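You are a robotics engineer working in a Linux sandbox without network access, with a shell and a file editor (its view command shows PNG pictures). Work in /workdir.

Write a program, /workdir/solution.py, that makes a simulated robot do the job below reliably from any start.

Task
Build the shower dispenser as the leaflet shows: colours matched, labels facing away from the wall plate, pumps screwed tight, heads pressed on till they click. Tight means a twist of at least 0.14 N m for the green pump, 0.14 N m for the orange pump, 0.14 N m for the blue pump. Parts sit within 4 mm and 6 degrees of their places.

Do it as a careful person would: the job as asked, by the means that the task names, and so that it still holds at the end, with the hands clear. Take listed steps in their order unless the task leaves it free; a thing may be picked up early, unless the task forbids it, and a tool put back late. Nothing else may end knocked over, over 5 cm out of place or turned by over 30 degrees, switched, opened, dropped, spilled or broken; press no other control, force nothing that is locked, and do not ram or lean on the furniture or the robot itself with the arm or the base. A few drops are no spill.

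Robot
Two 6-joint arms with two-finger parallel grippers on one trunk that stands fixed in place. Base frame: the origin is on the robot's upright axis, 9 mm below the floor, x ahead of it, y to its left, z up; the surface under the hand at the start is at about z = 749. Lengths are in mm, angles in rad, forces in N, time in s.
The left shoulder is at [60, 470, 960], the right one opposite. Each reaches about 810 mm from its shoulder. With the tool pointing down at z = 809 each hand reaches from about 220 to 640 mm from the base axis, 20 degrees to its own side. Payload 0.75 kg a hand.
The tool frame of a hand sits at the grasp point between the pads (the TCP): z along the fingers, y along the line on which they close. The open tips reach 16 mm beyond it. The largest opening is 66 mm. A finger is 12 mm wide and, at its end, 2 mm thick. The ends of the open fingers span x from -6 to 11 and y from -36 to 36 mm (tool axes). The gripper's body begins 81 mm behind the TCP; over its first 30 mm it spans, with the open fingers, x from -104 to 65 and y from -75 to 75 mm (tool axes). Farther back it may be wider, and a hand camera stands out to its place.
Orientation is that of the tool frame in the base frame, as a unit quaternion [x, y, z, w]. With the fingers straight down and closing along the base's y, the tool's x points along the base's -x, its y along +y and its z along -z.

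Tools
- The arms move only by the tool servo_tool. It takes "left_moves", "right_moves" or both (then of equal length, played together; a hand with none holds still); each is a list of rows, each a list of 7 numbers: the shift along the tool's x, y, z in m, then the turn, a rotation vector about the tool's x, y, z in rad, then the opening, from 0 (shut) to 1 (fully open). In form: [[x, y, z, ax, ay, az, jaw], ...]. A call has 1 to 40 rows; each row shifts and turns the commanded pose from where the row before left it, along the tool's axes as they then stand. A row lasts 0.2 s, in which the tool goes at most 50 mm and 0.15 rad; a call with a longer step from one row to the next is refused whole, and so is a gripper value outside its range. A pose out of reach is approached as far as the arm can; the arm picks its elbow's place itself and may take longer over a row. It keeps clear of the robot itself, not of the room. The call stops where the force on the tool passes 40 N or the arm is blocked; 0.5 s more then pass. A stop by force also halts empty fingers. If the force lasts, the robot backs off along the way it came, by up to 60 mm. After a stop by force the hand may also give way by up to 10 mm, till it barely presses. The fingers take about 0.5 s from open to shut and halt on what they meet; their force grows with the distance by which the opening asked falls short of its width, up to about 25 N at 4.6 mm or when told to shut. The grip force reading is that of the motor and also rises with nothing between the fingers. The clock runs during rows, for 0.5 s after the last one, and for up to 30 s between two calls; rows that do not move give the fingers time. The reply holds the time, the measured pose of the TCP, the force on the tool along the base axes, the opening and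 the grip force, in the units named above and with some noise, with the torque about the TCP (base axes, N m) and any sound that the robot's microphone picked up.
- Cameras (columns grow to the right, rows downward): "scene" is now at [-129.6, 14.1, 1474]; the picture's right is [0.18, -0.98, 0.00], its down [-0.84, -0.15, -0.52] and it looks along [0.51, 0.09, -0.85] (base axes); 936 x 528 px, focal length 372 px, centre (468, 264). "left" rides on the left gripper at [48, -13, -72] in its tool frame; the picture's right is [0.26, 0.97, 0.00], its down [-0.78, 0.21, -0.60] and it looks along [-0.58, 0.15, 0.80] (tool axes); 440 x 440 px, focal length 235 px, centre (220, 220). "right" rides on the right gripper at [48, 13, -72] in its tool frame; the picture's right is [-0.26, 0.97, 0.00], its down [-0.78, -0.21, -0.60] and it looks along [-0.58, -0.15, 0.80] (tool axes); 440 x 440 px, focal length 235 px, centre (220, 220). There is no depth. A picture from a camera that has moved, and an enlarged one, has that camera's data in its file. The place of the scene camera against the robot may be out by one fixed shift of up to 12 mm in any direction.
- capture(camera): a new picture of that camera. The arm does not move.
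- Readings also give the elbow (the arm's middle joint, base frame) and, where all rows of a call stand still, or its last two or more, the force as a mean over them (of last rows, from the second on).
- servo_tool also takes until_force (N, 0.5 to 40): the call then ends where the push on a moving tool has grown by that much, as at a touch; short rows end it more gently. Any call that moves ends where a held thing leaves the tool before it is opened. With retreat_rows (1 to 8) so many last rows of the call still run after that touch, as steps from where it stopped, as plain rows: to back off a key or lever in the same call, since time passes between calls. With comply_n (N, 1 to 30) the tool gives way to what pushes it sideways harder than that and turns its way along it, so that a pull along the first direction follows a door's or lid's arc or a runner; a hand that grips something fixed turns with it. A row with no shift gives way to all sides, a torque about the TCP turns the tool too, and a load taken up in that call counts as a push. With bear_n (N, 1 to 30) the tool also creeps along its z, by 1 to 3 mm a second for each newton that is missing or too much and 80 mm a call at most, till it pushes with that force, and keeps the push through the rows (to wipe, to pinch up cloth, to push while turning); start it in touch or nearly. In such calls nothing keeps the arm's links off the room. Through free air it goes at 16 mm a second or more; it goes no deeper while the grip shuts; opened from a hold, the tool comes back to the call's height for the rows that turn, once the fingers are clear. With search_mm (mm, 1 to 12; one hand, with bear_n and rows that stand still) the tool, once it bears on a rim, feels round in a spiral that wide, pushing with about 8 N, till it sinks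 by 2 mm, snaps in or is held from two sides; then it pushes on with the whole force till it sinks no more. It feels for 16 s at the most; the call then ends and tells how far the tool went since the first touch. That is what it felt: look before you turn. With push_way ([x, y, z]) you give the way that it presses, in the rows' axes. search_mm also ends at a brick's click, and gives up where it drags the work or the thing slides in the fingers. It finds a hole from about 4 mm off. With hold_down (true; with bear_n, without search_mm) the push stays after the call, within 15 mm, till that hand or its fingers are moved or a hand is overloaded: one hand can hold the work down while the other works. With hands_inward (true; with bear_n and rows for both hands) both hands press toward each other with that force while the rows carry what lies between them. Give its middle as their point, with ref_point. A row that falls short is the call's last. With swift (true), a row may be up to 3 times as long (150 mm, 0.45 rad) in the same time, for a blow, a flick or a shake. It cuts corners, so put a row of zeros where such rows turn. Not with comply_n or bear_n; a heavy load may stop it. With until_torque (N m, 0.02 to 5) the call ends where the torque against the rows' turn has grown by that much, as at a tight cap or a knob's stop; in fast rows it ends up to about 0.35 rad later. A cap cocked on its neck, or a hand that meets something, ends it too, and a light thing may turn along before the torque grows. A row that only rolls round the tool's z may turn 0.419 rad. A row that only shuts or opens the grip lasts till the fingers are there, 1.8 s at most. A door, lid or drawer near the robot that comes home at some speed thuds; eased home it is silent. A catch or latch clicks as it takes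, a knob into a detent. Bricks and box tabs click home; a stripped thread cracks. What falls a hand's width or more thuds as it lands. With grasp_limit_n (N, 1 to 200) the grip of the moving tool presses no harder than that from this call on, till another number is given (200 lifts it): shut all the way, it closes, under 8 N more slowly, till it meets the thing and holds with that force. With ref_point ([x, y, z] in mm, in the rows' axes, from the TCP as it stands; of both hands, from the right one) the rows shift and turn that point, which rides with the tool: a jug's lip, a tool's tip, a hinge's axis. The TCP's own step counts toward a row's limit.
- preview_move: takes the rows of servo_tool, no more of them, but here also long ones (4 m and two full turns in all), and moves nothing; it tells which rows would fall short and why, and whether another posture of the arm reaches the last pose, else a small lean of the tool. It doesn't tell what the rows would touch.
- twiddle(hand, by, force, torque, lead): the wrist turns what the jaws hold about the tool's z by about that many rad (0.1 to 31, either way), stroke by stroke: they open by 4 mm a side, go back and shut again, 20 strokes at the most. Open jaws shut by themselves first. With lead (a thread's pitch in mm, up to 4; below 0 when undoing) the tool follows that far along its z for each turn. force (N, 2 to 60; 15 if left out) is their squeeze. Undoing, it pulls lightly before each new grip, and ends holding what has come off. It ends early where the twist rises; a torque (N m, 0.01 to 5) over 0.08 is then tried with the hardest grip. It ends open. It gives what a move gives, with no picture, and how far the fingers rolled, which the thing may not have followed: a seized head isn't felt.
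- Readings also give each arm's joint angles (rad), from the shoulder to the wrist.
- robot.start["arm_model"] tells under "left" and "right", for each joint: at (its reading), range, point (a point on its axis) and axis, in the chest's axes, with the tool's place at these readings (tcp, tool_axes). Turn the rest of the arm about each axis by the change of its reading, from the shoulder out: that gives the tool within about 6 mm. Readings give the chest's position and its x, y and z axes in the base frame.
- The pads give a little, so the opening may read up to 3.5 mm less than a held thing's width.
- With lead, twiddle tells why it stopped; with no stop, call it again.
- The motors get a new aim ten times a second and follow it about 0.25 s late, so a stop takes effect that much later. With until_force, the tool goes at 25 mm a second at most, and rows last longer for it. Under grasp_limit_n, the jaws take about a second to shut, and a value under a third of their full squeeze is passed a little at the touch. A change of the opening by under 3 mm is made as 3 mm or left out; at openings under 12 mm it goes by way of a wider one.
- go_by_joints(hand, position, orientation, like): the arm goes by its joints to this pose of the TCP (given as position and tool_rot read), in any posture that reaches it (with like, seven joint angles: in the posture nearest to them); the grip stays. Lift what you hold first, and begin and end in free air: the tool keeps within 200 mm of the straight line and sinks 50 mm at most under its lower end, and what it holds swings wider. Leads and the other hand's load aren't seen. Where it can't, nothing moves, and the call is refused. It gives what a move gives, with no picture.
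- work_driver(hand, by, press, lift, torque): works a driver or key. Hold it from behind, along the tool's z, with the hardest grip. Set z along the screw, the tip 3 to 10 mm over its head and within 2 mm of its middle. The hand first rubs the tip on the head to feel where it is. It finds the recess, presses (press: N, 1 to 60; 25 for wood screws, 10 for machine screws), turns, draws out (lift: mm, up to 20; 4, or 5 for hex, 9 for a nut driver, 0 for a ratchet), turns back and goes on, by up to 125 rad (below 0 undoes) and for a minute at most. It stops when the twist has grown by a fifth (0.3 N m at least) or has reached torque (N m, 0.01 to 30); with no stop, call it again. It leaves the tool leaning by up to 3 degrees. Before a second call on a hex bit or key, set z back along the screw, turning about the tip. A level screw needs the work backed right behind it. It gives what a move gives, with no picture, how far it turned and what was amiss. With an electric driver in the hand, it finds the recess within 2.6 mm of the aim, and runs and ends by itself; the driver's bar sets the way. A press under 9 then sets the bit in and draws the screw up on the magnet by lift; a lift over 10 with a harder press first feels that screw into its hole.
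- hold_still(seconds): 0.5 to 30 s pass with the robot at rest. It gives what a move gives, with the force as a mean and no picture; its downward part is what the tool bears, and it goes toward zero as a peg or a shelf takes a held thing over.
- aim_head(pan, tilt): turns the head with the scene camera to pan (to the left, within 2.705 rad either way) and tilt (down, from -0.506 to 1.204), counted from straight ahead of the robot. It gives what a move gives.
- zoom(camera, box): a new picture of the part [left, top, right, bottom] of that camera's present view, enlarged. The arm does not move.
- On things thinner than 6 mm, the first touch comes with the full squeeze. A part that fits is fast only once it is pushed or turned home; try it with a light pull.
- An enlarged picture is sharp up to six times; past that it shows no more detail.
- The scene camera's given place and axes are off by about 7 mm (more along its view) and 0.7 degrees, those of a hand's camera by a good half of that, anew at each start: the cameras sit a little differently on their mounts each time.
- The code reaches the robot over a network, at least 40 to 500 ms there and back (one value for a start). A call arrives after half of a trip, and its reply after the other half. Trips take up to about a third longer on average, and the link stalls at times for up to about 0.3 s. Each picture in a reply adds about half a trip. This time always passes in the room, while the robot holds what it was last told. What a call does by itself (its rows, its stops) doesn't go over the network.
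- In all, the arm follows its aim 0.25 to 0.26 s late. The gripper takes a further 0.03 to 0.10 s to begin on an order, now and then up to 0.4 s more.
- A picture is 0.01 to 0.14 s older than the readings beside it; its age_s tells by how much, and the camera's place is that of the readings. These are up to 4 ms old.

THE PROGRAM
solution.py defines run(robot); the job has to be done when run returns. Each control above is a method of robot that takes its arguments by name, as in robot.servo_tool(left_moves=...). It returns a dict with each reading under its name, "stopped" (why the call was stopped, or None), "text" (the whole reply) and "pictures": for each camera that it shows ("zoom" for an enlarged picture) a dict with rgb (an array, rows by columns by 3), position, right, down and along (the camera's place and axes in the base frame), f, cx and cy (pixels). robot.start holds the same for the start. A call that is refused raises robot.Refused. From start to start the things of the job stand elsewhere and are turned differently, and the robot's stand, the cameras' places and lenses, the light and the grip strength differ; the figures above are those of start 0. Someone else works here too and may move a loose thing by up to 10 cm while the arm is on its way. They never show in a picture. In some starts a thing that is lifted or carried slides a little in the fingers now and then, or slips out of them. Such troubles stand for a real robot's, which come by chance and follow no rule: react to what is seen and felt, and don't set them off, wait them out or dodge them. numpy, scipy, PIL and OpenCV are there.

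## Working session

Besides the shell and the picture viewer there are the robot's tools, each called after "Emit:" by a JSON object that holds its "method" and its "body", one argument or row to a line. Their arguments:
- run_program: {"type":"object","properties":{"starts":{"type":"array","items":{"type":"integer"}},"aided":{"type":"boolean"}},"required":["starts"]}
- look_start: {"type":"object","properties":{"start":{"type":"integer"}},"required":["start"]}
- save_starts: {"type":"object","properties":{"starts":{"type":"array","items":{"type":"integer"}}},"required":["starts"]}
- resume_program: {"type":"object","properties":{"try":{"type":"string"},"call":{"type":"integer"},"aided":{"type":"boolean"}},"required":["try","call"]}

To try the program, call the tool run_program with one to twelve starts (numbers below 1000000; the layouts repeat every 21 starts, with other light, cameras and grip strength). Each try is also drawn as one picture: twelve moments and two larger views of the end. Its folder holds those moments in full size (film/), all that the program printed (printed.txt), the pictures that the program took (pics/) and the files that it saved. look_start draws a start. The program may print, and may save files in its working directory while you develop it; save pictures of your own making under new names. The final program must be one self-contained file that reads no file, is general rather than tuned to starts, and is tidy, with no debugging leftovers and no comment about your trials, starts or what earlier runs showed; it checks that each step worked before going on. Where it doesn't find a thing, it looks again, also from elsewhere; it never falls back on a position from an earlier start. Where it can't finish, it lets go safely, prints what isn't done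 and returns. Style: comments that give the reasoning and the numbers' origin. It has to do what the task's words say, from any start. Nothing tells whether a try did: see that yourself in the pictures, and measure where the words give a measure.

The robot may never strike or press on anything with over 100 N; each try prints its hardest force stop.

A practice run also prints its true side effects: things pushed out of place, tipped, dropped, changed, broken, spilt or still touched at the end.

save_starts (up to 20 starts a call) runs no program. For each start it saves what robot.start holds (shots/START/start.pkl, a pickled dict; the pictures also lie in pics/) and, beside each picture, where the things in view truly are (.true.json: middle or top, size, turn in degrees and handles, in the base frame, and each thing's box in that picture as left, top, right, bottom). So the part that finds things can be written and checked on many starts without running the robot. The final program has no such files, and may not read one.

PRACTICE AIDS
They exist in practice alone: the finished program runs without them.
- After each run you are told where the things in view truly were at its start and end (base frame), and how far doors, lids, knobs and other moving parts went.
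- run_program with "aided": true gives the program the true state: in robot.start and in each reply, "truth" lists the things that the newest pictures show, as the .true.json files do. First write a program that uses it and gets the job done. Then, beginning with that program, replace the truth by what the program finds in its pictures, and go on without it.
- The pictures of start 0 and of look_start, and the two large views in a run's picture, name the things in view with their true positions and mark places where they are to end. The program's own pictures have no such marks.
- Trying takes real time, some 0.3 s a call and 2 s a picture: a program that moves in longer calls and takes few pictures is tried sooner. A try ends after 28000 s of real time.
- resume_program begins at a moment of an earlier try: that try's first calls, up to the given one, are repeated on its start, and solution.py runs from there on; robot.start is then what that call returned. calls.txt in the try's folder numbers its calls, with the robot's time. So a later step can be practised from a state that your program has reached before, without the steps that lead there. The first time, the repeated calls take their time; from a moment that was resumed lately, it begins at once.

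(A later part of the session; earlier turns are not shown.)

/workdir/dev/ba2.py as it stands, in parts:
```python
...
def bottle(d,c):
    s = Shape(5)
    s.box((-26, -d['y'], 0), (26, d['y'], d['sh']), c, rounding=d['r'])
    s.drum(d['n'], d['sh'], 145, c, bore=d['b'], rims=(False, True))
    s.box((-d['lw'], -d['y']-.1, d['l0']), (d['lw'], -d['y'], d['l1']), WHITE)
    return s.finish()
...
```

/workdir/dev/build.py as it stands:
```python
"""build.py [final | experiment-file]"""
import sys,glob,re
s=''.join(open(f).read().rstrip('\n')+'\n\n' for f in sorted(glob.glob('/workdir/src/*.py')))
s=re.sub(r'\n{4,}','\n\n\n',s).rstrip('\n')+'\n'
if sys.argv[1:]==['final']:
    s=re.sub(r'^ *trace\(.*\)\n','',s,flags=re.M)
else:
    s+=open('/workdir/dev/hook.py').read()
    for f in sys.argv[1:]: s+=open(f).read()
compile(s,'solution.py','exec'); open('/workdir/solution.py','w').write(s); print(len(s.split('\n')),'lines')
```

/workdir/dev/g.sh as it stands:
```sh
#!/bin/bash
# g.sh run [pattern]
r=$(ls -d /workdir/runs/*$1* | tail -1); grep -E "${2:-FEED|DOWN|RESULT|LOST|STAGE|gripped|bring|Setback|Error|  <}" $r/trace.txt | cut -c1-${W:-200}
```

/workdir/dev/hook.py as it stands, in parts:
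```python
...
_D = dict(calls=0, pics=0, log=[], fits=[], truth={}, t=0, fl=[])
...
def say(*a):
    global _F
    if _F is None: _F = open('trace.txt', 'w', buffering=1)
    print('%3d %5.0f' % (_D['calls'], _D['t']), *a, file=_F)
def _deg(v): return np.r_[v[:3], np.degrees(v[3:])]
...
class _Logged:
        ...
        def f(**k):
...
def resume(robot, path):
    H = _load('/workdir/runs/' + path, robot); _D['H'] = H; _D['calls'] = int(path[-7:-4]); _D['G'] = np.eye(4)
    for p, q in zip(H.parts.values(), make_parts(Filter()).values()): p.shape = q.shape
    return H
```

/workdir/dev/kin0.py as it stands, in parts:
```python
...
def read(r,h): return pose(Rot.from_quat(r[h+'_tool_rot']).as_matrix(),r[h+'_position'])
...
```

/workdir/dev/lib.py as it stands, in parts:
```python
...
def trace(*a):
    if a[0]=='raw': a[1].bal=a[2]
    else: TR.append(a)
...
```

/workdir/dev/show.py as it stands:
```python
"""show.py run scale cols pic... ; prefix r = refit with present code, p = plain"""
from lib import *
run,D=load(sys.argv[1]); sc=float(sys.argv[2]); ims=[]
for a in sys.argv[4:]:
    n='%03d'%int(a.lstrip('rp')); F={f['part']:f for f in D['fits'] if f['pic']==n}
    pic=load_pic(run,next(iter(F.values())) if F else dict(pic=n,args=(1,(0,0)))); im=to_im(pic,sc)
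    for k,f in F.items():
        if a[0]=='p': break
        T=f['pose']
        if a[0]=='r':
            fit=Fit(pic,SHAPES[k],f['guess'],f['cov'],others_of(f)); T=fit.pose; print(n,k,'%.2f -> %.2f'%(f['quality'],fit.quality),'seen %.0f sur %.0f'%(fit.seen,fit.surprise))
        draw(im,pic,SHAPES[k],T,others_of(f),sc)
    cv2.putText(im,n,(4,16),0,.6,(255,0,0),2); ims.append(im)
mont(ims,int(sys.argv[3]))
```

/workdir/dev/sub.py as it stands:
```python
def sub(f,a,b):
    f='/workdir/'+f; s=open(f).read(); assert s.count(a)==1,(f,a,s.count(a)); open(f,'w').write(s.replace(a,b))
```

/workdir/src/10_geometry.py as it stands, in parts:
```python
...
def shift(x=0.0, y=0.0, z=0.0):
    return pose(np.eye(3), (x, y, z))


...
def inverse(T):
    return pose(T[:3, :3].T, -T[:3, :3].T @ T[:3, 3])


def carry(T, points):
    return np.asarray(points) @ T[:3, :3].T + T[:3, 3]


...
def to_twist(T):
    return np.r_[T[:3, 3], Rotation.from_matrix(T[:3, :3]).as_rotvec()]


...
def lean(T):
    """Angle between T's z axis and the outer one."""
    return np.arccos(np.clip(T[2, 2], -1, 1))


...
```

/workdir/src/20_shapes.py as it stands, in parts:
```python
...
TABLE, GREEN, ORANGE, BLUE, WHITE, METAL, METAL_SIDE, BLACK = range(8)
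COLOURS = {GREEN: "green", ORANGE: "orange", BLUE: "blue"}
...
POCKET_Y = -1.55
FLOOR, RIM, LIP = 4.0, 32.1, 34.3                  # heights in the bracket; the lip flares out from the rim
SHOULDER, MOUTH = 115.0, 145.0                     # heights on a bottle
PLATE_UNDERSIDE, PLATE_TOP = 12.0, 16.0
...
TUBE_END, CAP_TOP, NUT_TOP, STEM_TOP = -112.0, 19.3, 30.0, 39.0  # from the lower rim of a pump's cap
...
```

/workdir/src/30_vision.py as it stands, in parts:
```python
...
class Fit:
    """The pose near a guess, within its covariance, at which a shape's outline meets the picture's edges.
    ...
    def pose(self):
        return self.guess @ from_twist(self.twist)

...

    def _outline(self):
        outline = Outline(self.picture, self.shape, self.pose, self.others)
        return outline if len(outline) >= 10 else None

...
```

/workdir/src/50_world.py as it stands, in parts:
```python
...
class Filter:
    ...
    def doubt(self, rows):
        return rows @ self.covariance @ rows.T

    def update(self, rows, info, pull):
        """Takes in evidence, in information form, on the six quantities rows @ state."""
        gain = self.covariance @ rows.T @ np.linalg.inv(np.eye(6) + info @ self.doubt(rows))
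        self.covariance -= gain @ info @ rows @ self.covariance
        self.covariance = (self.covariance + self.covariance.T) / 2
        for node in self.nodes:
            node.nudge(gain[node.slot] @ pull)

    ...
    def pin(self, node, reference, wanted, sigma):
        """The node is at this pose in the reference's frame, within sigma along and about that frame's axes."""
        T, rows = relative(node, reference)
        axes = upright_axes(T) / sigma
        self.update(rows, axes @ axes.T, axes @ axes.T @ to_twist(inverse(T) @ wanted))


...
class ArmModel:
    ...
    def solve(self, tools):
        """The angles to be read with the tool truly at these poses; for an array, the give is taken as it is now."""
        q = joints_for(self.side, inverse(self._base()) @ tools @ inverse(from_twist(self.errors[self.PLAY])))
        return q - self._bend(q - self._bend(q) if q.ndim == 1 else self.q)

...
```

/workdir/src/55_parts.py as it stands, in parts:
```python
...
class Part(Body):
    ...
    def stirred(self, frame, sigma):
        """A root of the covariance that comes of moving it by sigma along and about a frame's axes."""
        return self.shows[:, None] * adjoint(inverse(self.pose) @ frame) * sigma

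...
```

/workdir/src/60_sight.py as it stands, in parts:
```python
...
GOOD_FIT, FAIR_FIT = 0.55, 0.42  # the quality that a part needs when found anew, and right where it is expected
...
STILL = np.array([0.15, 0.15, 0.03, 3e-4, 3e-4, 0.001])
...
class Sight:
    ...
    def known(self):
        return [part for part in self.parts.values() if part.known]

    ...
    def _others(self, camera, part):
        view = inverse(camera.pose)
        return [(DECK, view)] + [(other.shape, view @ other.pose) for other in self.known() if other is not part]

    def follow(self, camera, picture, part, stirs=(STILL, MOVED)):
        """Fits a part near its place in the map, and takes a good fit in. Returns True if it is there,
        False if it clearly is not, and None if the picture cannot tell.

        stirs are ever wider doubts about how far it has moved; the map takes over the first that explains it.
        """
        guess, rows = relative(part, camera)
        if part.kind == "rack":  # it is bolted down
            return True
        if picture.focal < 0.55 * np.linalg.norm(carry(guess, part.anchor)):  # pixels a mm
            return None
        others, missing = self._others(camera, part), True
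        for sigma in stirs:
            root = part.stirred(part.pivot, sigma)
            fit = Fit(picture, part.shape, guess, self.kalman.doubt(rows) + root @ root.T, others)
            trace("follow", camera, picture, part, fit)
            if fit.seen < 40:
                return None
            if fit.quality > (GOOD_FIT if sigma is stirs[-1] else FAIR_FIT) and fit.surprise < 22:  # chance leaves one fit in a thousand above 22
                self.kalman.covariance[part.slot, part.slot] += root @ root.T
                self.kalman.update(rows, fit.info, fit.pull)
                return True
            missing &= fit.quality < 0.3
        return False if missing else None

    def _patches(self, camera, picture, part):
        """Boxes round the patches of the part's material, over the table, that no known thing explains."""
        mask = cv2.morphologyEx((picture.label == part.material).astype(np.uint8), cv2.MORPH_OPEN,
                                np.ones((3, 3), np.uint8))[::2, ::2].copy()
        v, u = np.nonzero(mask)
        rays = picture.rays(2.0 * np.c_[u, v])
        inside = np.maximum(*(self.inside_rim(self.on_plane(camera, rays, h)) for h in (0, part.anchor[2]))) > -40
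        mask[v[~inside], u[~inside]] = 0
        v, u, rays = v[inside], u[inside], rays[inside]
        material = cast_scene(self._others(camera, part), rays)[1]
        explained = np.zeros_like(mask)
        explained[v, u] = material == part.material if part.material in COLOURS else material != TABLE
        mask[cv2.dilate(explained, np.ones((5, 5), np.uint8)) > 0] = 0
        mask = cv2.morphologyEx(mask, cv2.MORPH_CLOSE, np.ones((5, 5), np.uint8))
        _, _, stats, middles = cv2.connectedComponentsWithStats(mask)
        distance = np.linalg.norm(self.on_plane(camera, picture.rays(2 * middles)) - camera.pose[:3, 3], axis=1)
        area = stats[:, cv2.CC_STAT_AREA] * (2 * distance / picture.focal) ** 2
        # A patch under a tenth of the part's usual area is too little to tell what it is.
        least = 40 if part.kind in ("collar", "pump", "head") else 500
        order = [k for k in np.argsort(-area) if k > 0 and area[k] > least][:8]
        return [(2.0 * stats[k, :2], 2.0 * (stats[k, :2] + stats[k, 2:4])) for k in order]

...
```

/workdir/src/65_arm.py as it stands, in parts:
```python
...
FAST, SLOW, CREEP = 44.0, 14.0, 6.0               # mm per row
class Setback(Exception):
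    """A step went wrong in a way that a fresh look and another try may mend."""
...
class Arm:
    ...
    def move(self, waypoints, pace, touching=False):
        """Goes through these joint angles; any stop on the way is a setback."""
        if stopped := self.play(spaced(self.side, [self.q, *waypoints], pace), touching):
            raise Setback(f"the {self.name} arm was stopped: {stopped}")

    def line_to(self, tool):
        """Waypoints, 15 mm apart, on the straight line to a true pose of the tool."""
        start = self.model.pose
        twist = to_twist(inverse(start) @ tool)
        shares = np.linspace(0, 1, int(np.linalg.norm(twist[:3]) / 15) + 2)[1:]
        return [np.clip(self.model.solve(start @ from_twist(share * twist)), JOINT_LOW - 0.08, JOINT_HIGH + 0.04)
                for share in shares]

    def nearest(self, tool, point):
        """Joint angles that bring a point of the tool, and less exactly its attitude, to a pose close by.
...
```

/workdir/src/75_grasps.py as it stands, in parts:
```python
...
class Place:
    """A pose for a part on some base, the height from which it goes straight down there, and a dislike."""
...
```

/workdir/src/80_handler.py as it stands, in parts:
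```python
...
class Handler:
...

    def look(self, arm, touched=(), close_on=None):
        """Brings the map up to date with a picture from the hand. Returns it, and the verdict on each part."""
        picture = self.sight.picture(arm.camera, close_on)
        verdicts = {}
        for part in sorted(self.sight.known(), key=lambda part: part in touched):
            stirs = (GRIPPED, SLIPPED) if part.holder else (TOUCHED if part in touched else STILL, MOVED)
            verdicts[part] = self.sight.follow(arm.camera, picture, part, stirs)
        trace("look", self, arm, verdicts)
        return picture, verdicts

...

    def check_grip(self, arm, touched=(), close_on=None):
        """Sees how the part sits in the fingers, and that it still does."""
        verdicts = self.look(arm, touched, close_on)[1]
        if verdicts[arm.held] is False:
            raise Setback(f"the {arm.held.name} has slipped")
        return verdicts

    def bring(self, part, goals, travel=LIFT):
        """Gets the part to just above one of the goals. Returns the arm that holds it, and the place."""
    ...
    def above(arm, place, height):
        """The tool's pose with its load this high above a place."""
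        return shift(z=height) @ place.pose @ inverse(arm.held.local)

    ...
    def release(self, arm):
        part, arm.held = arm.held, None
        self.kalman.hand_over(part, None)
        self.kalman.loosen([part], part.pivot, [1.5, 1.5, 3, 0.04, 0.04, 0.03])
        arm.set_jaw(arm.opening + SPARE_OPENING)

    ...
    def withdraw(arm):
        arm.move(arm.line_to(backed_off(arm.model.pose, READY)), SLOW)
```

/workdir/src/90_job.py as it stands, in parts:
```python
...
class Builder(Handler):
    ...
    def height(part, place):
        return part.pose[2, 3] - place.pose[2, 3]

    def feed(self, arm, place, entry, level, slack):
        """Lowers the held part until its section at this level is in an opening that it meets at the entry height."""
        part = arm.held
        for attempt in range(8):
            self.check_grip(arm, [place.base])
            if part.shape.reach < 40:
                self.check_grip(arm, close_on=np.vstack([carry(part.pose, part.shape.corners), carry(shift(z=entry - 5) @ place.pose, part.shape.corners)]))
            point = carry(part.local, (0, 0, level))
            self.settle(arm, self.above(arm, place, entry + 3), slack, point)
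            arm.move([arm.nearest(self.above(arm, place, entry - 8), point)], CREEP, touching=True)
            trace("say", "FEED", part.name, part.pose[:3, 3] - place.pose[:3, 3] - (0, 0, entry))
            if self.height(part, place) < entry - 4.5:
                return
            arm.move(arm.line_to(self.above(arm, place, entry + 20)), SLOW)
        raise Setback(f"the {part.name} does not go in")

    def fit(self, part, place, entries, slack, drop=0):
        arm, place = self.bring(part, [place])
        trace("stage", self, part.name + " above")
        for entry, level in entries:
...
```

```bash
cd /workdir/dev && python3 - <<'E'
from sub import sub
sub('src/30_vision.py','''    def _outline(self):''','''    def evidence(self, covariance):
        """Twice the log likelihood of what was seen, had the guess had this covariance."""
        gain = np.eye(6) + covariance @ self.info
        return self.pull @ np.linalg.solve(gain, covariance @ self.pull) - np.linalg.slogdet(gain)[1]

    def _outline(self):''')
sub('src/60_sight.py','''            fit = Fit(picture, part.shape, guess, self.kalman.doubt(rows) + root @ root.T, others)
''','''            doubt, stir = self.kalman.doubt(rows), root @ root.T
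            fit = Fit(picture, part.shape, guess, doubt + stir, others)
''')
sub('src/60_sight.py','''                self.kalman.covariance[part.slot, part.slot] += root @ root.T
''','''                share = max((0.02, 0.15, 1), key=lambda share: fit.evidence(doubt + share * stir))
                self.kalman.covariance[part.slot, part.slot] += (1 if sigma is STILL else share) * stir
''')
E
cd ..; cat > dev/e7.py <<'E'
def experiment(robot):
    self=resume(robot,'021_start0/state_220.pkl'); arm=self.arms[0]; part=plate=arm.held; bracket=self.parts["bracket", METAL]
    bottles=[self.parts['bottle',c] for c in COLOURS]; _D['G']=inverse(part.local)
    place=Place(bracket, shift(0, POCKET_Y, FLOOR + SHOULDER - PLATE_UNDERSIDE), 45)
    arm.move(arm.line_to(self.above(arm, place, 0)), CREEP, touching=True)
    say("DOWN", part.pose[:3, 3] - place.pose[:3, 3])
    self.release(arm); self.withdraw(arm); self.look(arm, [part, *bottles])
    say("RESULT", part.name, _deg(to_twist(inverse(place.pose) @ part.pose))); trace("stage", self, part.name)
    part=self.parts['collar',GREEN]; bottle=bottles[0]
    arm,place=self.bring(part,[Place(bottle, shift(z=119), 30)]); trace("stage", self, 'collar above'); entry=26
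    off=lambda:np.r_[part.pose[:3,3]-carry(bottle.pose,(0,0,MOUTH)),np.degrees(lean(part.pose)),np.degrees(lean(bottle.pose))]
    box=lambda:carry(part.pose,part.shape.corners*1.3)
    for i in range(10):
        arm.move(arm.line_to(self.above(arm, place, entry + 9)), SLOW)
        self.check_grip(arm,[bottle],box()); say('OFF',off())
        pt=part.local[:3,3]; T=self.above(arm,place,entry+3)
        for n in range(4):
            arm.move([arm.nearest(T,pt)],CREEP); miss=carry(arm.model.pose,pt)-carry(T,pt)
            if np.linalg.norm(miss*(1,1,.2))<.7: break
        arm.move([arm.nearest(self.above(arm, place, entry - 7),pt)],CREEP,touching=True)
        say('PRE',n,off())
        self.check_grip(arm,[bottle],box()); say('RES',off())
        trace('stage',self,'fed')
E
python3 dev/build.py dev/e7.py
```

```text
1939 lines
```

Emit:
{"method": "resume_program", "body": {
  "try": "021_start0",
  "call": 220
}}

```text
start 0: the program ran to its end; ended at 404 s after 4 calls; force stops 0; side effects: none; picture: runs/022_start0/film.png
truly, at the start (base frame, mm): dispenser bracket middle [467.0, 45.0, 784.0], turned -80.0 degrees; shampoo bottle middle [637.0, 193.0, 822.0], turned 9.0 degrees; green collar middle [504.0, 285.0, 754.0], turned -119.0 degrees; conditioner bottle middle [523.0, 372.0, 822.0], turned 148.0 degrees; orange collar middle [550.0, 521.0, 754.0], turned 156.0 degrees; body wash bottle middle [620.0, 100.0, 822.0], turned -71.0 degrees; blue collar middle [622.0, 287.0, 754.0], turned -38.0 degrees; neck plate middle [323.0, 163.0, 757.0], turned -93.0 degrees; green pump middle [266.0, -256.0, 761.0], turned -169.0 degrees; green pump head middle [370.0, -319.0, 758.0], turned -121.0 degrees; orange pump middle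 [364.0, -23.0, 761.0], turned -8.0 degrees; orange pump head middle [326.0, -242.0, 758.0], turned 128.0 degrees; blue pump middle [478.0, -169.0, 761.0], turned 177.0 degrees; blue pump head middle [306.0, -92.0, 758.0], turned 150.0 degrees
truly, at the end (base frame, mm): dispenser bracket middle [370.0, 149.0, 784.0], turned -109.0 degrees; shampoo bottle middle [393.0, 220.0, 826.0], turned -109.0 degrees; green collar middle [504.0, 285.0, 754.0], turned -119.0 degrees; conditioner bottle middle [368.0, 149.0, 826.0], turned -109.0 degrees; orange collar middle [550.0, 521.0, 754.0], turned 156.0 degrees; body wash bottle middle [343.0, 78.0, 826.0], turned -109.0 degrees; blue collar middle [622.0, 287.0, 754.0], turned -38.0 degrees; neck plate middle [367.0, 149.0, 864.0], turned 71.0 degrees; green pump middle [266.0, -256.0, 761.0], turned -169.0 degrees; green pump head middle [370.0, -319.0, 758.0], turned -121.0 degrees; orange pump middle [364.0, -26.0, 761.0], turned -75.0 degrees; orange pump head middle [326.0, -242.0, 758.0], turned 128.0 degrees; blue pump middle [478.0, -169.0, 761.0], turned 177.0 degrees; blue pump head middle [306.0, -92.0, 758.0], turned 150.0 degrees
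obot)
         ~~~~~~~~~~~~~~~~~~~~~~~~~~~~~~~~~~~~~^^^^^^^
  File "solution.py", line 1925, in experiment
    arm,place=self.bring(part,[Place(bottle, shift(z=119), 30)]); trace("stage", self, 'collar above'); entry=26
              ~~~~~~~~~~^^^^^^^^^^^^^^^^^^^^^^^^^^^^^^^^^^^^^^^^
  File "solution.py", line 1708, in bring
    arm = self.pick(part, goals, travel)
  File "solution.py", line 1666, in pick
    number, choice, _ = planner.cheapest(costs.min(1))
                        ~~~~~~~~~~~~~~~~^^^^^^^^^^^^^^
  File "solution.py", line 1499, in cheapest
    raise Setback(f"no grasp takes the {self.part.name} to its place")
<run_path>.Setback: no grasp takes the green collar to its place
```

```bash
cd /workdir && dev/g.sh 022 'RES|PRE|OFF|look|Error|Setb|DOWN|grip|above|plan' 
```

```text
221   399 DOWN [-0.5  0.   5.2]
224   403   look l gco:0.81 gbo:0.73 obo:0.70 pl:0.66
224   403 RESULT plate [ 2.1  0.7  3.1  5.6 -0.5 -0.1]
    arm,place=self.bring(part,[Place(bottle, shift(z=119), 30)]); trace("stage", self, 'collar above'); entry=26
    number, choice, _ = planner.cheapest(costs.min(1))
    raise Setback(f"no grasp takes the {self.part.name} to its place")
<run_path>.Setback: no grasp takes the green collar to its place
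```

```bash
cd /workdir && python3 - <<'E'
s=open('dev/e7.py').read()
s=s.replace('''trace("stage", self, part.name)
''','''self.kalman.pin(part,bracket,place.local,[3,3,.3,.003,.003,.03]); trace("stage", self, part.name)
''').replace('z=119), 30','z=122), 30').replace('entry=26','entry=23')
open('dev/e7.py','w').write(s)
E
python3 dev/build.py dev/e7.py
```

```text
1939 lines
```

Emit:
{"method": "resume_program", "body": {
  "try": "021_start0",
  "call": 220
}}

```text
start 0: the program ran to its end; ended at 517 s after 85 calls; force stops 0; side effects: disp green collar is still touched; picture: runs/023_start0/film.png
truly, at the start (base frame, mm): dispenser bracket middle [467.0, 45.0, 784.0], turned -80.0 degrees; shampoo bottle middle [637.0, 193.0, 822.0], turned 9.0 degrees; green collar middle [504.0, 285.0, 754.0], turned -119.0 degrees; conditioner bottle middle [523.0, 372.0, 822.0], turned 148.0 degrees; orange collar middle [550.0, 521.0, 754.0], turned 156.0 degrees; body wash bottle middle [620.0, 100.0, 822.0], turned -71.0 degrees; blue collar middle [622.0, 287.0, 754.0], turned -38.0 degrees; neck plate middle [323.0, 163.0, 757.0], turned -93.0 degrees; green pump middle [266.0, -256.0, 761.0], turned -169.0 degrees; green pump head middle [370.0, -319.0, 758.0], turned -121.0 degrees; orange pump middle [364.0, -23.0, 761.0], turned -8.0 degrees; orange pump head middle [326.0, -242.0, 758.0], turned 128.0 degrees; blue pump middle [478.0, -169.0, 761.0], turned 177.0 degrees; blue pump head middle [306.0, -92.0, 758.0], turned 150.0 degrees
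truly, at the end (base frame, mm): dispenser bracket middle [370.0, 149.0, 784.0], turned -109.0 degrees; shampoo bottle middle [394.0, 219.0, 826.0], turned -109.0 degrees; green collar middle [394.0, 219.0, 902.0], turned -122.0 degrees; conditioner bottle middle [369.0, 149.0, 826.0], turned -109.0 degrees; orange collar middle [550.0, 521.0, 754.0], turned 156.0 degrees; body wash bottle middle [344.0, 78.0, 826.0], turned -110.0 degrees; blue collar middle [622.0, 287.0, 754.0], turned -38.0 degrees; neck plate middle [370.0, 149.0, 864.0], turned 71.0 degrees; green pump middle [266.0, -256.0, 761.0], turned -169.0 degrees; green pump head middle [370.0, -319.0, 758.0], turned -121.0 degrees; orange pump middle [364.0, -26.0, 761.0], turned -75.0 degrees; orange pump head middle [326.0, -242.0, 758.0], turned 128.0 degrees; blue pump middle [478.0, -169.0, 761.0], turned 177.0 degrees; blue pump head middle [306.0, -92.0, 758.0], turned 150.0 degrees; dispenser leaflet middle [803.0, 48.0, 882.0], turned -92.0 degrees
```

```bash
cd /workdir && dev/g.sh 023 'RES|PRE|OFF|look|Error|Setb|DOWN|grip|above|plan' 
```

```text
221   399 DOWN [-0.2 -0.4  2.5]
224   403   look l gco:0.73 gbo:0.77 obo:0.67 pl:0.70
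224   403 RESULT plate [ 0.8 -0.6  1.4 -2.2  0.2  1. ]
224   403  plan green collar left w 37 at [506.1 290.4 762.4] tilt 0 q [0.4 0.7 1.5 0.  0.9 1.7] cost 0.2
226   407   look l oco:0.79 bco:0.84 gco:0.77
226   407  plan green collar left w 37 at [506.  289.9 762.4] tilt 0 q [0.4 0.7 1.5 0.  0.9 1.7] cost 0.1
233   419  gripped green collar 36.8 of 37 force 24.9
235   421   look l gco:0.72 oco:0.84 in hand [ 0.7 -0.3  0.2 -0.6  0.1  0.1]
236   424 STAGE collar above cpu 2
238   426   look l pl:0.80 gco:0.70 gbo:0.75 in hand [ 0.6 -0.3  0.3 -0.6  0.2  0.1]
238   426 OFF [ 1.9 -2.6 12.8  0.6  0.3]
241   431 PRE 1 [ 0.4  0.5 -6.5  0.2  0.3]
242   431   look l pl:0.69 gco:0.64 gbo:0.63 in hand [ 0.6 -0.3  0.2 -0.5  0.2  0.1]
242   431 RES [ 0.2 -0.  -6.4  0.3  0.3]
244   434   look l pl:0.77 gco:0.69 gbo:0.73 in hand [ 0.6 -0.3  0.3 -0.5  0.3  0.1]
244   434 OFF [0.1 0.1 9.1 0.5 0.3]
248   440 PRE 2 [-1.   1.7 -9.   1.   0.3]
249   440   look l pl:0.70 gco:0.64 gbo:0.71 in hand [ 0.6 -0.2  0.1 -0.5  0.3  0.1]
249   440 RES [-0.2  0.7 -9.5  1.   0.3]
251   442   look l pl:0.79 gco:0.69 gbo:0.74 in hand [ 0.6 -0.2  0.3 -0.5  0.3  0.1]
251   442 OFF [0.6 0.8 8.8 0.4 0.3]
256   451 PRE 3 [-0.6 -1.4 -5.2  0.2  0.3]
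257   451   look l pl:0.65 gco:0.50!16 gbo:0.54 in hand [-1.1 -0.3  2.2  0.   8.6  0.1]
257   451 RES [-0.6 -0.9 -3.7  8.1  0.3]
259   453   look l pl:0.71 gco:0.65!21 gbo:0.54 in hand [-3.3  0.2  3.   1.3 19.1  0.2]
259   453 OFF [ 1.7  0.2  8.9 10.6  0.3]
263   462 PRE 2 [ 0.2 -0.  -4.9  0.4  0.3]
264   462   look l pl:0.72 gco:0.72 gbo:0.48 in hand [-3.4  0.2  2.5  1.2 20.   0.2]
264   462 RES [ 0.7 -0.2 -5.6  0.4  0.3]
266   464   look l gco:0.74 gbo:0.53 in hand [-3.5  0.2  2.7  1.8 21.1  0.3]
266   464 OFF [0.7 0.5 9.3 1.2 0.3]
270   471 PRE 2 [-0.4  0.3 -6.4  0.3  0.3]
271   471   look l pl:0.73 gco:0.73 gbo:0.54 in hand [-3.6  0.3  2.5  1.9 21.2  0.3]
271   471 RES [ 0.2  0.1 -6.6  0.3  0.3]
273   473   look l pl:0.73 gco:0.72 gbo:0.55 in hand [-3.6  0.3  2.6  2.2 21.4  0.3]
273   473 OFF [-2.3  0.9  7.7  0.6  0.3]
276   478 PRE 1 [ 2.5 -2.   0.4  0.3  0.3]
277   478   look l pl:0.62 gco:0.74 gbo:0.43 in hand [-3.6  0.3  2.6  2.2 21.5  0.3]
277   478 RES [ 1.5 -0.4  0.3  0.3  0.3]
279   480   look l pl:0.73 gco:0.75 gbo:0.54 in hand [-3.6  0.3  2.7  2.4 21.5  0.4]
279   480 OFF [ 0.7 -0.1  9.3  0.2  0.3]
282   486 PRE 1 [-0.1 -1.2 -7.2  0.4  0.3]
283   486   look l pl:0.61 gco:0.51 gbo:0.49 in hand [-4.3  0.3  3.4  2.9 28.5  0.3]
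283   486 RES [ 0.2 -0.1 -7.4  6.7  0.3]
285   488   look l pl:0.72 gco:0.64 gbo:0.39 gbo:0.38 in hand [-4.9  0.4  4.3  3.8 33.1  0.4]
285   488 OFF [-0.6 -0.4  7.7  4.4  0.3]
290   497 PRE 3 [ 1.4 -1.  -3.2  0.7  0.3]
291   497   look l br:0.27!38 br:0.27 pl:0.38 pl:0.43 gco:0.49 LOST ['br'] in hand [-4.   0.3  4.2  2.9 28.6  0.3]
291   497 RES [ 1.5 -1.1 -2.7  5.4  0.3]
293   500   look l pl:0.73 gco:0.72 gbo:0.53 in hand [-3.6  0.2  4.1  1.7 26.2  0.1]
293   500 OFF [-1.1  0.6  8.6  3.   0.3]
298   508 PRE 3 [ 0.4 -1.4 -0.9  0.7  0.3]
299   508   look l pl:0.72 gco:0.69 gbo:0.34 gbo:0.32 in hand [-3.8  0.1  4.3  1.3 27.1 -0. ]
299   508 RES [-0.4 -1.4 -1.   0.3  0.3]
301   510   look l pl:0.67 gco:0.72 gbo:0.43 in hand [-4.4  0.1  5.3  1.4 31.5 -0.1]
301   510 OFF [0.3 2.6 8.7 4.4 0.3]
304   516 PRE 1 [ 0.7 -0.8 -0.4  0.9  0.3]
305   516   look l pl:0.70 gco:0.64 gbo:0.23 gbo:0.21 LOST ['gbo'] in hand [-4.3  0.   5.   1.  30.9 -0.2]
305   516 RES [ 0.5 -0.4 -0.6  1.5  0.3]
```

```bash
cd /workdir/dev; python3 show.py 023_start0 1.1 3 238 242 257 277 291 305
```

```text
(no output)
```

View /workdir/pics/m.png

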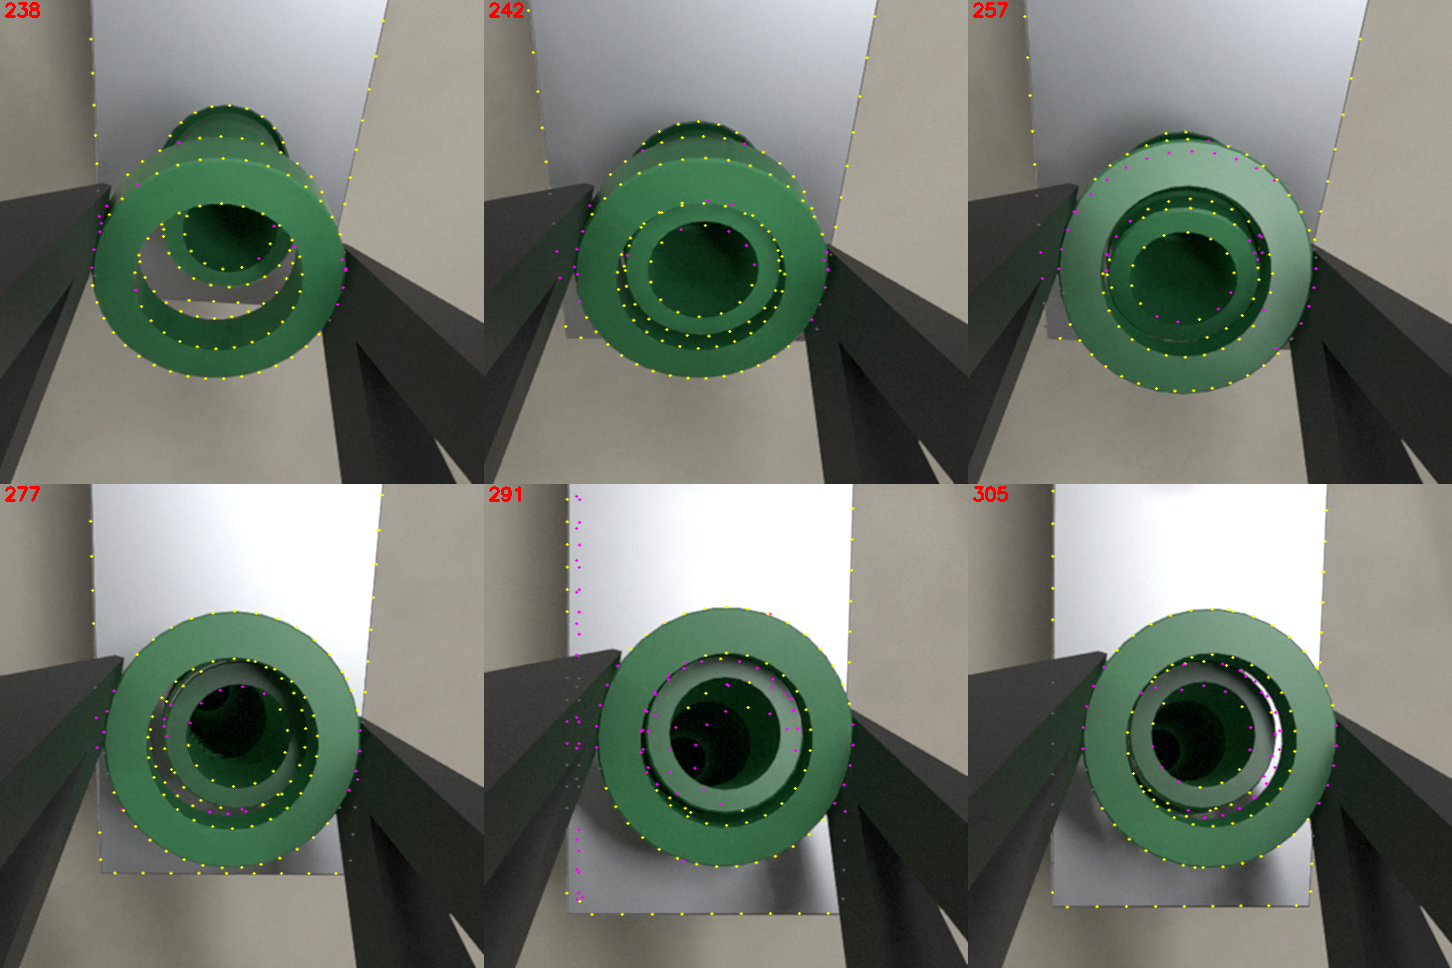

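```bash
cd /workdir/dev && python3 - <<'E'
from sub import sub
s=open('/workdir/src/60_sight.py').read()
a=s.index('        others, missing = self._others(camera, part), True'); b=s.index('    def _patches')
s=s[:a]+'''        others, doubt, best, missing = self._others(camera, part), self.kalman.doubt(rows), None, True
        for sigma in stirs:
            root = part.stirred(part.pivot, sigma)
            fit = Fit(picture, part.shape, guess, doubt + root @ root.T, others)
            trace("follow", camera, picture, part, fit)
            missing &= fit.seen > 40 and fit.quality < 0.3
            needed = FAIR_FIT if sigma is stirs[0] else max(GOOD_FIT, best[0].quality + 0.08 if best else 0)
            if fit.seen > 40 and fit.quality > needed and fit.surprise < 22:  # chance leaves 1 in 1000 above 22
                best = fit, root @ root.T
            if fit.seen <= 40 or (best and (sigma is STILL or fit.quality > 0.68)):
                break
        if best is None:
            return False if missing else None
        fit, stir = best
        self.kalman.covariance[part.slot, part.slot] += max((0.03 * stir, 0.2 * stir, stir),
                                                            key=lambda stir: fit.evidence(doubt + stir))
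        self.kalman.update(rows, fit.info, fit.pull)
        return True

'''+s[b:]
open('/workdir/src/60_sight.py','w').write(s)
sub('src/80_handler.py','''    def look(self, arm, touched=(), close_on=None):''','''    def look(self, arm, touched=(), close_on=None, parts=None):''')
sub('src/80_handler.py','sorted(self.sight.known(), key','sorted(parts or self.sight.known(), key')
sub('src/80_handler.py','''    def check_grip(self, arm, touched=(), close_on=None):''','''    def check_grip(self, arm, touched=(), close_on=None, parts=None):''')
sub('src/80_handler.py','self.look(arm, touched, close_on)[1]','self.look(arm, touched, close_on, parts)[1]')
s=open('/workdir/src/90_job.py').read()
a=s.index('        for attempt in range(8):'); b=s.index('        raise Setback(f"the {part.name} does not go in")')
s=s[:a]+'''        for attempt in range(8):
            arm.move(arm.line_to(self.above(arm, place, entry + 10)), SLOW)
            self.check_grip(arm, [place.base])
            if part.shape.reach < 40:
                self.check_grip(arm, [place.base], carry(part.pose, part.shape.corners * 1.4))
            point, tool = carry(part.local, (0, 0, level)), self.above(arm, place, entry + 3)
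            for _ in range(4):
                arm.move([arm.nearest(tool, point)], CREEP)
                if np.linalg.norm((carry(arm.model.pose, point) - carry(tool, point)) * (1, 1, 0.2)) < slack:
                    break
            arm.move([arm.nearest(self.above(arm, place, entry - 8), point)], CREEP, touching=True)
            self.check_grip(arm, parts=[part])
            trace("say", "FEED", part.name, part.pose[:3, 3] - place.pose[:3, 3] - (0, 0, entry), np.degrees(lean(part.pose)).round(1))
            if self.height(part, place) + lean(part.pose) * (75 if part.kind == "plate" else 12) < entry - 3:
                return
'''+s[b:]
open('/workdir/src/90_job.py','w').write(s)
E
cd ..; ls runs/023_start0/state_22*; cat > dev/e8.py <<'E'
def experiment(robot):
    self=resume(robot,'023_start0/state_224.pkl')
    for colour in COLOURS:
        self.fit(self.parts["collar", colour], Place(self.parts["bottle", colour], shift(z=124), 30), [(21, 0)], 0.7)
    for colour in COLOURS:
        self.fit(self.parts["pump", colour], Place(self.parts["bottle", colour], shift(z=140), 125), [(117, TUBE_END), (26, -21)], 1.2)
E
python3 dev/build.py dev/e8.py
```

```text
runs/023_start0/state_224.pkl
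1929 lines
```

Emit:
{"method": "resume_program", "body": {
  "try": "023_start0",
  "call": 224
}}

```text
start 0: the program ran to its end; ended at 492 s after 54 calls; force stops 0; side effects: none; picture: runs/024_start0/film.png
truly, at the start (base frame, mm): dispenser bracket middle [467.0, 45.0, 784.0], turned -80.0 degrees; shampoo bottle middle [637.0, 193.0, 822.0], turned 9.0 degrees; green collar middle [504.0, 285.0, 754.0], turned -119.0 degrees; conditioner bottle middle [523.0, 372.0, 822.0], turned 148.0 degrees; orange collar middle [550.0, 521.0, 754.0], turned 156.0 degrees; body wash bottle middle [620.0, 100.0, 822.0], turned -71.0 degrees; blue collar middle [622.0, 287.0, 754.0], turned -38.0 degrees; neck plate middle [323.0, 163.0, 757.0], turned -93.0 degrees; green pump middle [266.0, -256.0, 761.0], turned -169.0 degrees; green pump head middle [370.0, -319.0, 758.0], turned -121.0 degrees; orange pump middle [364.0, -23.0, 761.0], turned -8.0 degrees; orange pump head middle [326.0, -242.0, 758.0], turned 128.0 degrees; blue pump middle [478.0, -169.0, 761.0], turned 177.0 degrees; blue pump head middle [306.0, -92.0, 758.0], turned 150.0 degrees
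truly, at the end (base frame, mm): dispenser bracket middle [370.0, 149.0, 784.0], turned -109.0 degrees; shampoo bottle middle [393.0, 221.0, 826.0], turned -109.0 degrees; green collar middle [393.0, 221.0, 877.0], turned -163.0 degrees; conditioner bottle middle [368.0, 149.0, 826.0], turned -109.0 degrees; orange collar middle [369.0, 149.0, 877.0], turned 96.0 degrees; body wash bottle middle [343.0, 78.0, 826.0], turned -109.0 degrees; blue collar middle [624.0, 345.0, 754.0], turned -38.0 degrees; neck plate middle [369.0, 149.0, 864.0], turned 71.0 degrees; green pump middle [266.0, -256.0, 761.0], turned -169.0 degrees; green pump head middle [370.0, -319.0, 758.0], turned -121.0 degrees; orange pump middle [364.0, -26.0, 761.0], turned -75.0 degrees; orange pump head middle [326.0, -242.0, 758.0], turned 128.0 degrees; blue pump middle [478.0, -169.0, 761.0], turned 177.0 degrees; blue pump head middle [306.0, -92.0, 758.0], turned 150.0 degrees; dispenser leaflet middle [803.0, 48.0, 882.0], turned -92.0 degrees
)(robot)
         ~~~~~~~~~~~~~~~~~~~~~~~~~~~~~~~~~~~~~^^^^^^^
  File "solution.py", line 1926, in experiment
    self.fit(self.parts["collar", colour], Place(self.parts["bottle", colour], shift(z=124), 30), [(21, 0)], 0.7)
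    ~~~~~~~~^^^^^^^^^^^^^^^^^^^^^^^^^^^^^^^^^^^^^^^^^^^^^^^^^^^^^^^^^^^^^^^^^^^^^^^^^^^^^^^^^^^^^^^^^^^^^^^^^^^^^
  File "solution.py", line 1802, in fit
    arm, place = self.bring(part, [place])
                 ~~~~~~~~~~^^^^^^^^^^^^^^^
  File "solution.py", line 1711, in bring
    arm = self.pick(part, goals, travel)
  File "solution.py", line 1693, in pick
    raise Setback(f"the fingers missed the {part.name}")
<run_path>.Setback: the fingers missed the blue collar
```

```bash
cd /workdir && dev/g.sh 024 'RES|FEED|LOST|Error|Setb|DOWN|grip|STAGE|plan|bring' 
```

```text
224     0  plan green collar left w 37 at [506.1 290.4 762.4] tilt 0 q [0.4 0.7 1.5 0.  0.9 1.7] cost 0.2
226   407  plan green collar left w 37 at [505.8 289.8 762.5] tilt 0 q [0.4 0.7 1.5 0.  0.9 1.7] cost 0.1
232   417  gripped green collar 36.9 of 37 force 25.2
234   419  bring green collar GOAL [393.4 221.6 873. ] -150
235   423 STAGE green collar above cpu 1
241   429   FEED green collar [-1.   0.6 -8.3] 5.3
242   432   DOWN [ 0.   0.4 -0.2]
245   436   RESULT green collar [-0.1 -0.3 -4.6 -0.9  1.9  0.2]
245   436 STAGE green collar cpu 2
245   436  plan orange collar left w 37 at [551.1 527.3 762.4] tilt 0 q [-0.1  0.7  1.5  0.   0.9  1.2] cost 0.3
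247   440  plan orange collar left w 37 at [550.8 527.3 762.4] tilt 0 q [-0.1  0.7  1.5  0.   0.9  1.2] cost 0.1
253   451  gripped orange collar 36.5 of 37 force 25.2
255   452  bring orange collar GOAL [368.9 149.9 873.2] 15
256   457 STAGE orange collar above cpu 3
264   467   FEED orange collar [-0.7 -0.6 -5.4] 0.4
265   469   DOWN [-0.  -0.1  3.5]
268   473   RESULT orange collar [ 0.5  0.1 -4.   0.1 -0.6  0.1]
268   473 STAGE orange collar cpu 4
268   473  plan blue collar left w 37 at [623.9 289.1 763. ] tilt 10 q [ 0.3  1.   1.  -0.   1.   0.3] cost 0.5
270   477  plan blue collar left w 37 at [622.3 289.7 763.1] tilt 10 q [ 0.3  1.   1.  -0.   1.   0.3] cost 0.3
276   487  gripped blue collar 0.0 of 37 force 18.4
    arm, place = self.bring(part, [place])
  File "solution.py", line 1711, in bring
    raise Setback(f"the fingers missed the {part.name}")
<run_path>.Setback: the fingers missed the blue collar
```

```bash
cd /workdir && cat > dev/e8.py <<'E'
def retry(f):
    for i in range(3):
        try: return f()
        except Setback as e:
            say('Setback',e)
            if any(a.held for a in _D['H'].arms): raise
def experiment(robot):
    self=resume(robot,'024_start0/state_268.pkl')
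    for colour in [BLUE]:
        retry(lambda:self.fit(self.parts["collar", colour], Place(self.parts["bottle", colour], shift(z=124), 30), [(21, 0)], 0.7))
    for colour in COLOURS:
        retry(lambda:self.fit(self.parts["pump", colour], Place(self.parts["bottle", colour], shift(z=140), 125), [(117, TUBE_END), (26, -21)], 1.2))
E
python3 dev/build.py dev/e8.py
```

```text
1935 lines
```

Emit:
{"method": "resume_program", "body": {
  "try": "024_start0",
  "call": 268
}}

```text
start 0: the program ran to its end; ended at 702 s after 134 calls; force stops 0; side effects: none; picture: runs/025_start0/film.png
truly, at the start (base frame, mm): dispenser bracket middle [467.0, 45.0, 784.0], turned -80.0 degrees; shampoo bottle middle [637.0, 193.0, 822.0], turned 9.0 degrees; green collar middle [504.0, 285.0, 754.0], turned -119.0 degrees; conditioner bottle middle [523.0, 372.0, 822.0], turned 148.0 degrees; orange collar middle [550.0, 521.0, 754.0], turned 156.0 degrees; body wash bottle middle [620.0, 100.0, 822.0], turned -71.0 degrees; blue collar middle [622.0, 287.0, 754.0], turned -38.0 degrees; neck plate middle [323.0, 163.0, 757.0], turned -93.0 degrees; green pump middle [266.0, -256.0, 761.0], turned -169.0 degrees; green pump head middle [370.0, -319.0, 758.0], turned -121.0 degrees; orange pump middle [364.0, -23.0, 761.0], turned -8.0 degrees; orange pump head middle [326.0, -242.0, 758.0], turned 128.0 degrees; blue pump middle [478.0, -169.0, 761.0], turned 177.0 degrees; blue pump head middle [306.0, -92.0, 758.0], turned 150.0 degrees
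truly, at the end (base frame, mm): dispenser bracket middle [370.0, 149.0, 784.0], turned -109.0 degrees; shampoo bottle middle [393.0, 221.0, 826.0], turned -109.0 degrees; green collar middle [393.0, 221.0, 877.0], turned -154.0 degrees; conditioner bottle middle [369.0, 149.0, 826.0], turned -109.0 degrees; orange collar middle [368.0, 149.0, 877.0], turned 94.0 degrees; body wash bottle middle [343.0, 79.0, 826.0], turned -110.0 degrees; blue collar middle [343.0, 79.0, 877.0], turned -84.0 degrees; neck plate middle [368.0, 149.0, 864.0], turned 71.0 degrees; green pump middle [393.0, 221.0, 855.0], turned 84.0 degrees; green pump head middle [370.0, -319.0, 758.0], turned -121.0 degrees; orange pump middle [368.0, 150.0, 861.0], turned -154.0 degrees; orange pump head middle [326.0, -242.0, 758.0], turned 128.0 degrees; blue pump middle [478.0, -169.0, 761.0], turned 177.0 degrees; blue pump head middle [306.0, -92.0, 758.0], turned 150.0 degrees
```

```bash
cd /workdir && dev/g.sh 025 'RES|FEED|LOST|Error|Setb|DOWN|grip|STAGE|plan|bring' 
```

```text
268     0  plan blue collar left w 37 at [623.9 289.1 763. ] tilt 10 q [ 0.3  1.   1.  -0.   1.   0.3] cost 0.5
270   477  plan blue collar left w 37 at [622.2 289.8 763.1] tilt 10 q [ 0.3  1.   1.  -0.   1.   0.3] cost 0.3
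276   487  gripped blue collar 0.0 of 37 force 18.5
278   492 Setback the fingers missed the blue collar
278   492  plan blue collar left w 37 at [622.2 289.8 763.1] tilt 10 q [ 0.3  1.   1.  -0.   1.   0.3] cost 0.3
281   493   look l bco:0.00 bco:0.00 LOST ['bco']
281   493  plan blue collar left w 37 at [625.  347.8 763.1] tilt 10 q [ 0.2  0.9  1.1 -0.   0.9  0.2] cost 0.2
283   496  plan blue collar left w 37 at [625.2 347.7 763.1] tilt 10 q [ 0.2  0.9  1.1 -0.   0.9  0.2] cost 0.2
290   508  gripped blue collar 35.5 of 37 force 25.1
292   509  bring blue collar GOAL [343.4  78.6 872.7] 135
293   514 STAGE blue collar above cpu 2
302   525   FEED blue collar [ 1.9 -1.9 -0.2] 0.6
308   532   FEED blue collar [ 3.1 -3.3 -0.2] 0.7
317   543   FEED blue collar [ 0.8 -2.1 -0.1] 1.1
326   555   FEED blue collar [-1.5  1.5 -8.5] 0.6
327   557   DOWN [-2.1  2.  -0.3]
330   561   RESULT blue collar [-0.1 -0.3 -4.4  1.   1.6  0.9]
330   561 STAGE blue collar cpu 7
330   561  plan green pump right w 34 at [ 289.2 -300.   769.1] tilt 3 q [0.6 0.3 2.3 0.1 0.5 1.5] cost 0.7
333   571  plan green pump right w 34 at [ 288.9 -299.8  769.1] tilt 3 q [0.6 0.3 2.3 0.1 0.5 1.5] cost 0.3
338   581  gripped green pump 31.2 of 34 force 24.9
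340   582  bring green pump relay [ 390.  -110.   761.8] -90
342   589   look r br:0.25 br:0.19 gpu:0.70 bpu:0.77 bhe:0.82 LOST ['br'] in hand [ 1.  -0.3  2.4  0.3 -0.9 -0. ]
348   599   look r br:0.27 br:0.26 opu:0.79 bpu:0.79 bco:0.63 bhe:0.78 gpu:0.29 gpu:0.29 LOST ['br', 'gpu']
349   599   look r opu:0.80 bpu:0.77 bhe:0.69 gpu:0.25 gpu:0.23 LOST ['gpu']
349   599  plan green pump left w 34 at [390.6 -98.2 770.6] tilt 32 q [ 0.9  1.   0.9  0.5  0.7 -0.9] cost 1.5
352   612  plan green pump left w 34 at [390.2 -97.7 770.1] tilt 33 q [ 0.9  1.   1.   0.5  0.7 -0.9] cost 1.1
359   624  gripped green pump 32.9 of 34 force 25.0
361   626  bring green pump GOAL [391.9 221.1 889.6] -120
362   634 STAGE green pump above cpu 12
367   640   FEED green pump [-0.1 -1.3 -7. ] 0.3
372   647   FEED green pump [-0.8  0.1 -7.1] 0.2
373   650   DOWN [-0.8 -0.2  1. ]
376   654   RESULT green pump [ 0.1  0.2 -0.6  0.4  1.  -0.2]
376   654 STAGE green pump cpu 14
376   654  plan orange pump left w 34 at [314.7 -22.6 773.7] tilt 33 q [ 1.3  0.8  1.4 -0.7  0.8  1.7] cost 1.4
378   661  plan orange pump left w 34 at [314.2 -22.7 773.4] tilt 33 q [ 1.3  0.8  1.4 -0.7  0.8  1.7] cost 1.0
385   673  gripped orange pump 32.9 of 34 force 24.4
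387   674  bring orange pump GOAL [367.2 148.6 893.1] 45
388   682 STAGE orange pump above cpu 16
393   687   FEED orange pump [ 0.6 -0.2 -7.1] 0.4
398   695   FEED orange pump [ 0.4 -1.3 -6.9] 0.3
399   698   DOWN [ 1.8 -1.4  4.5]
402   701   RESULT orange pump [ 0.  -2.2  3.8  4.2 -0.7 -0.6]
402   701 STAGE orange pump cpu 18
402   701 Setback no grasp takes the blue pump to its place
402   701 Setback no grasp takes the blue pump to its place
402   701 Setback no grasp takes the blue pump to its place
```

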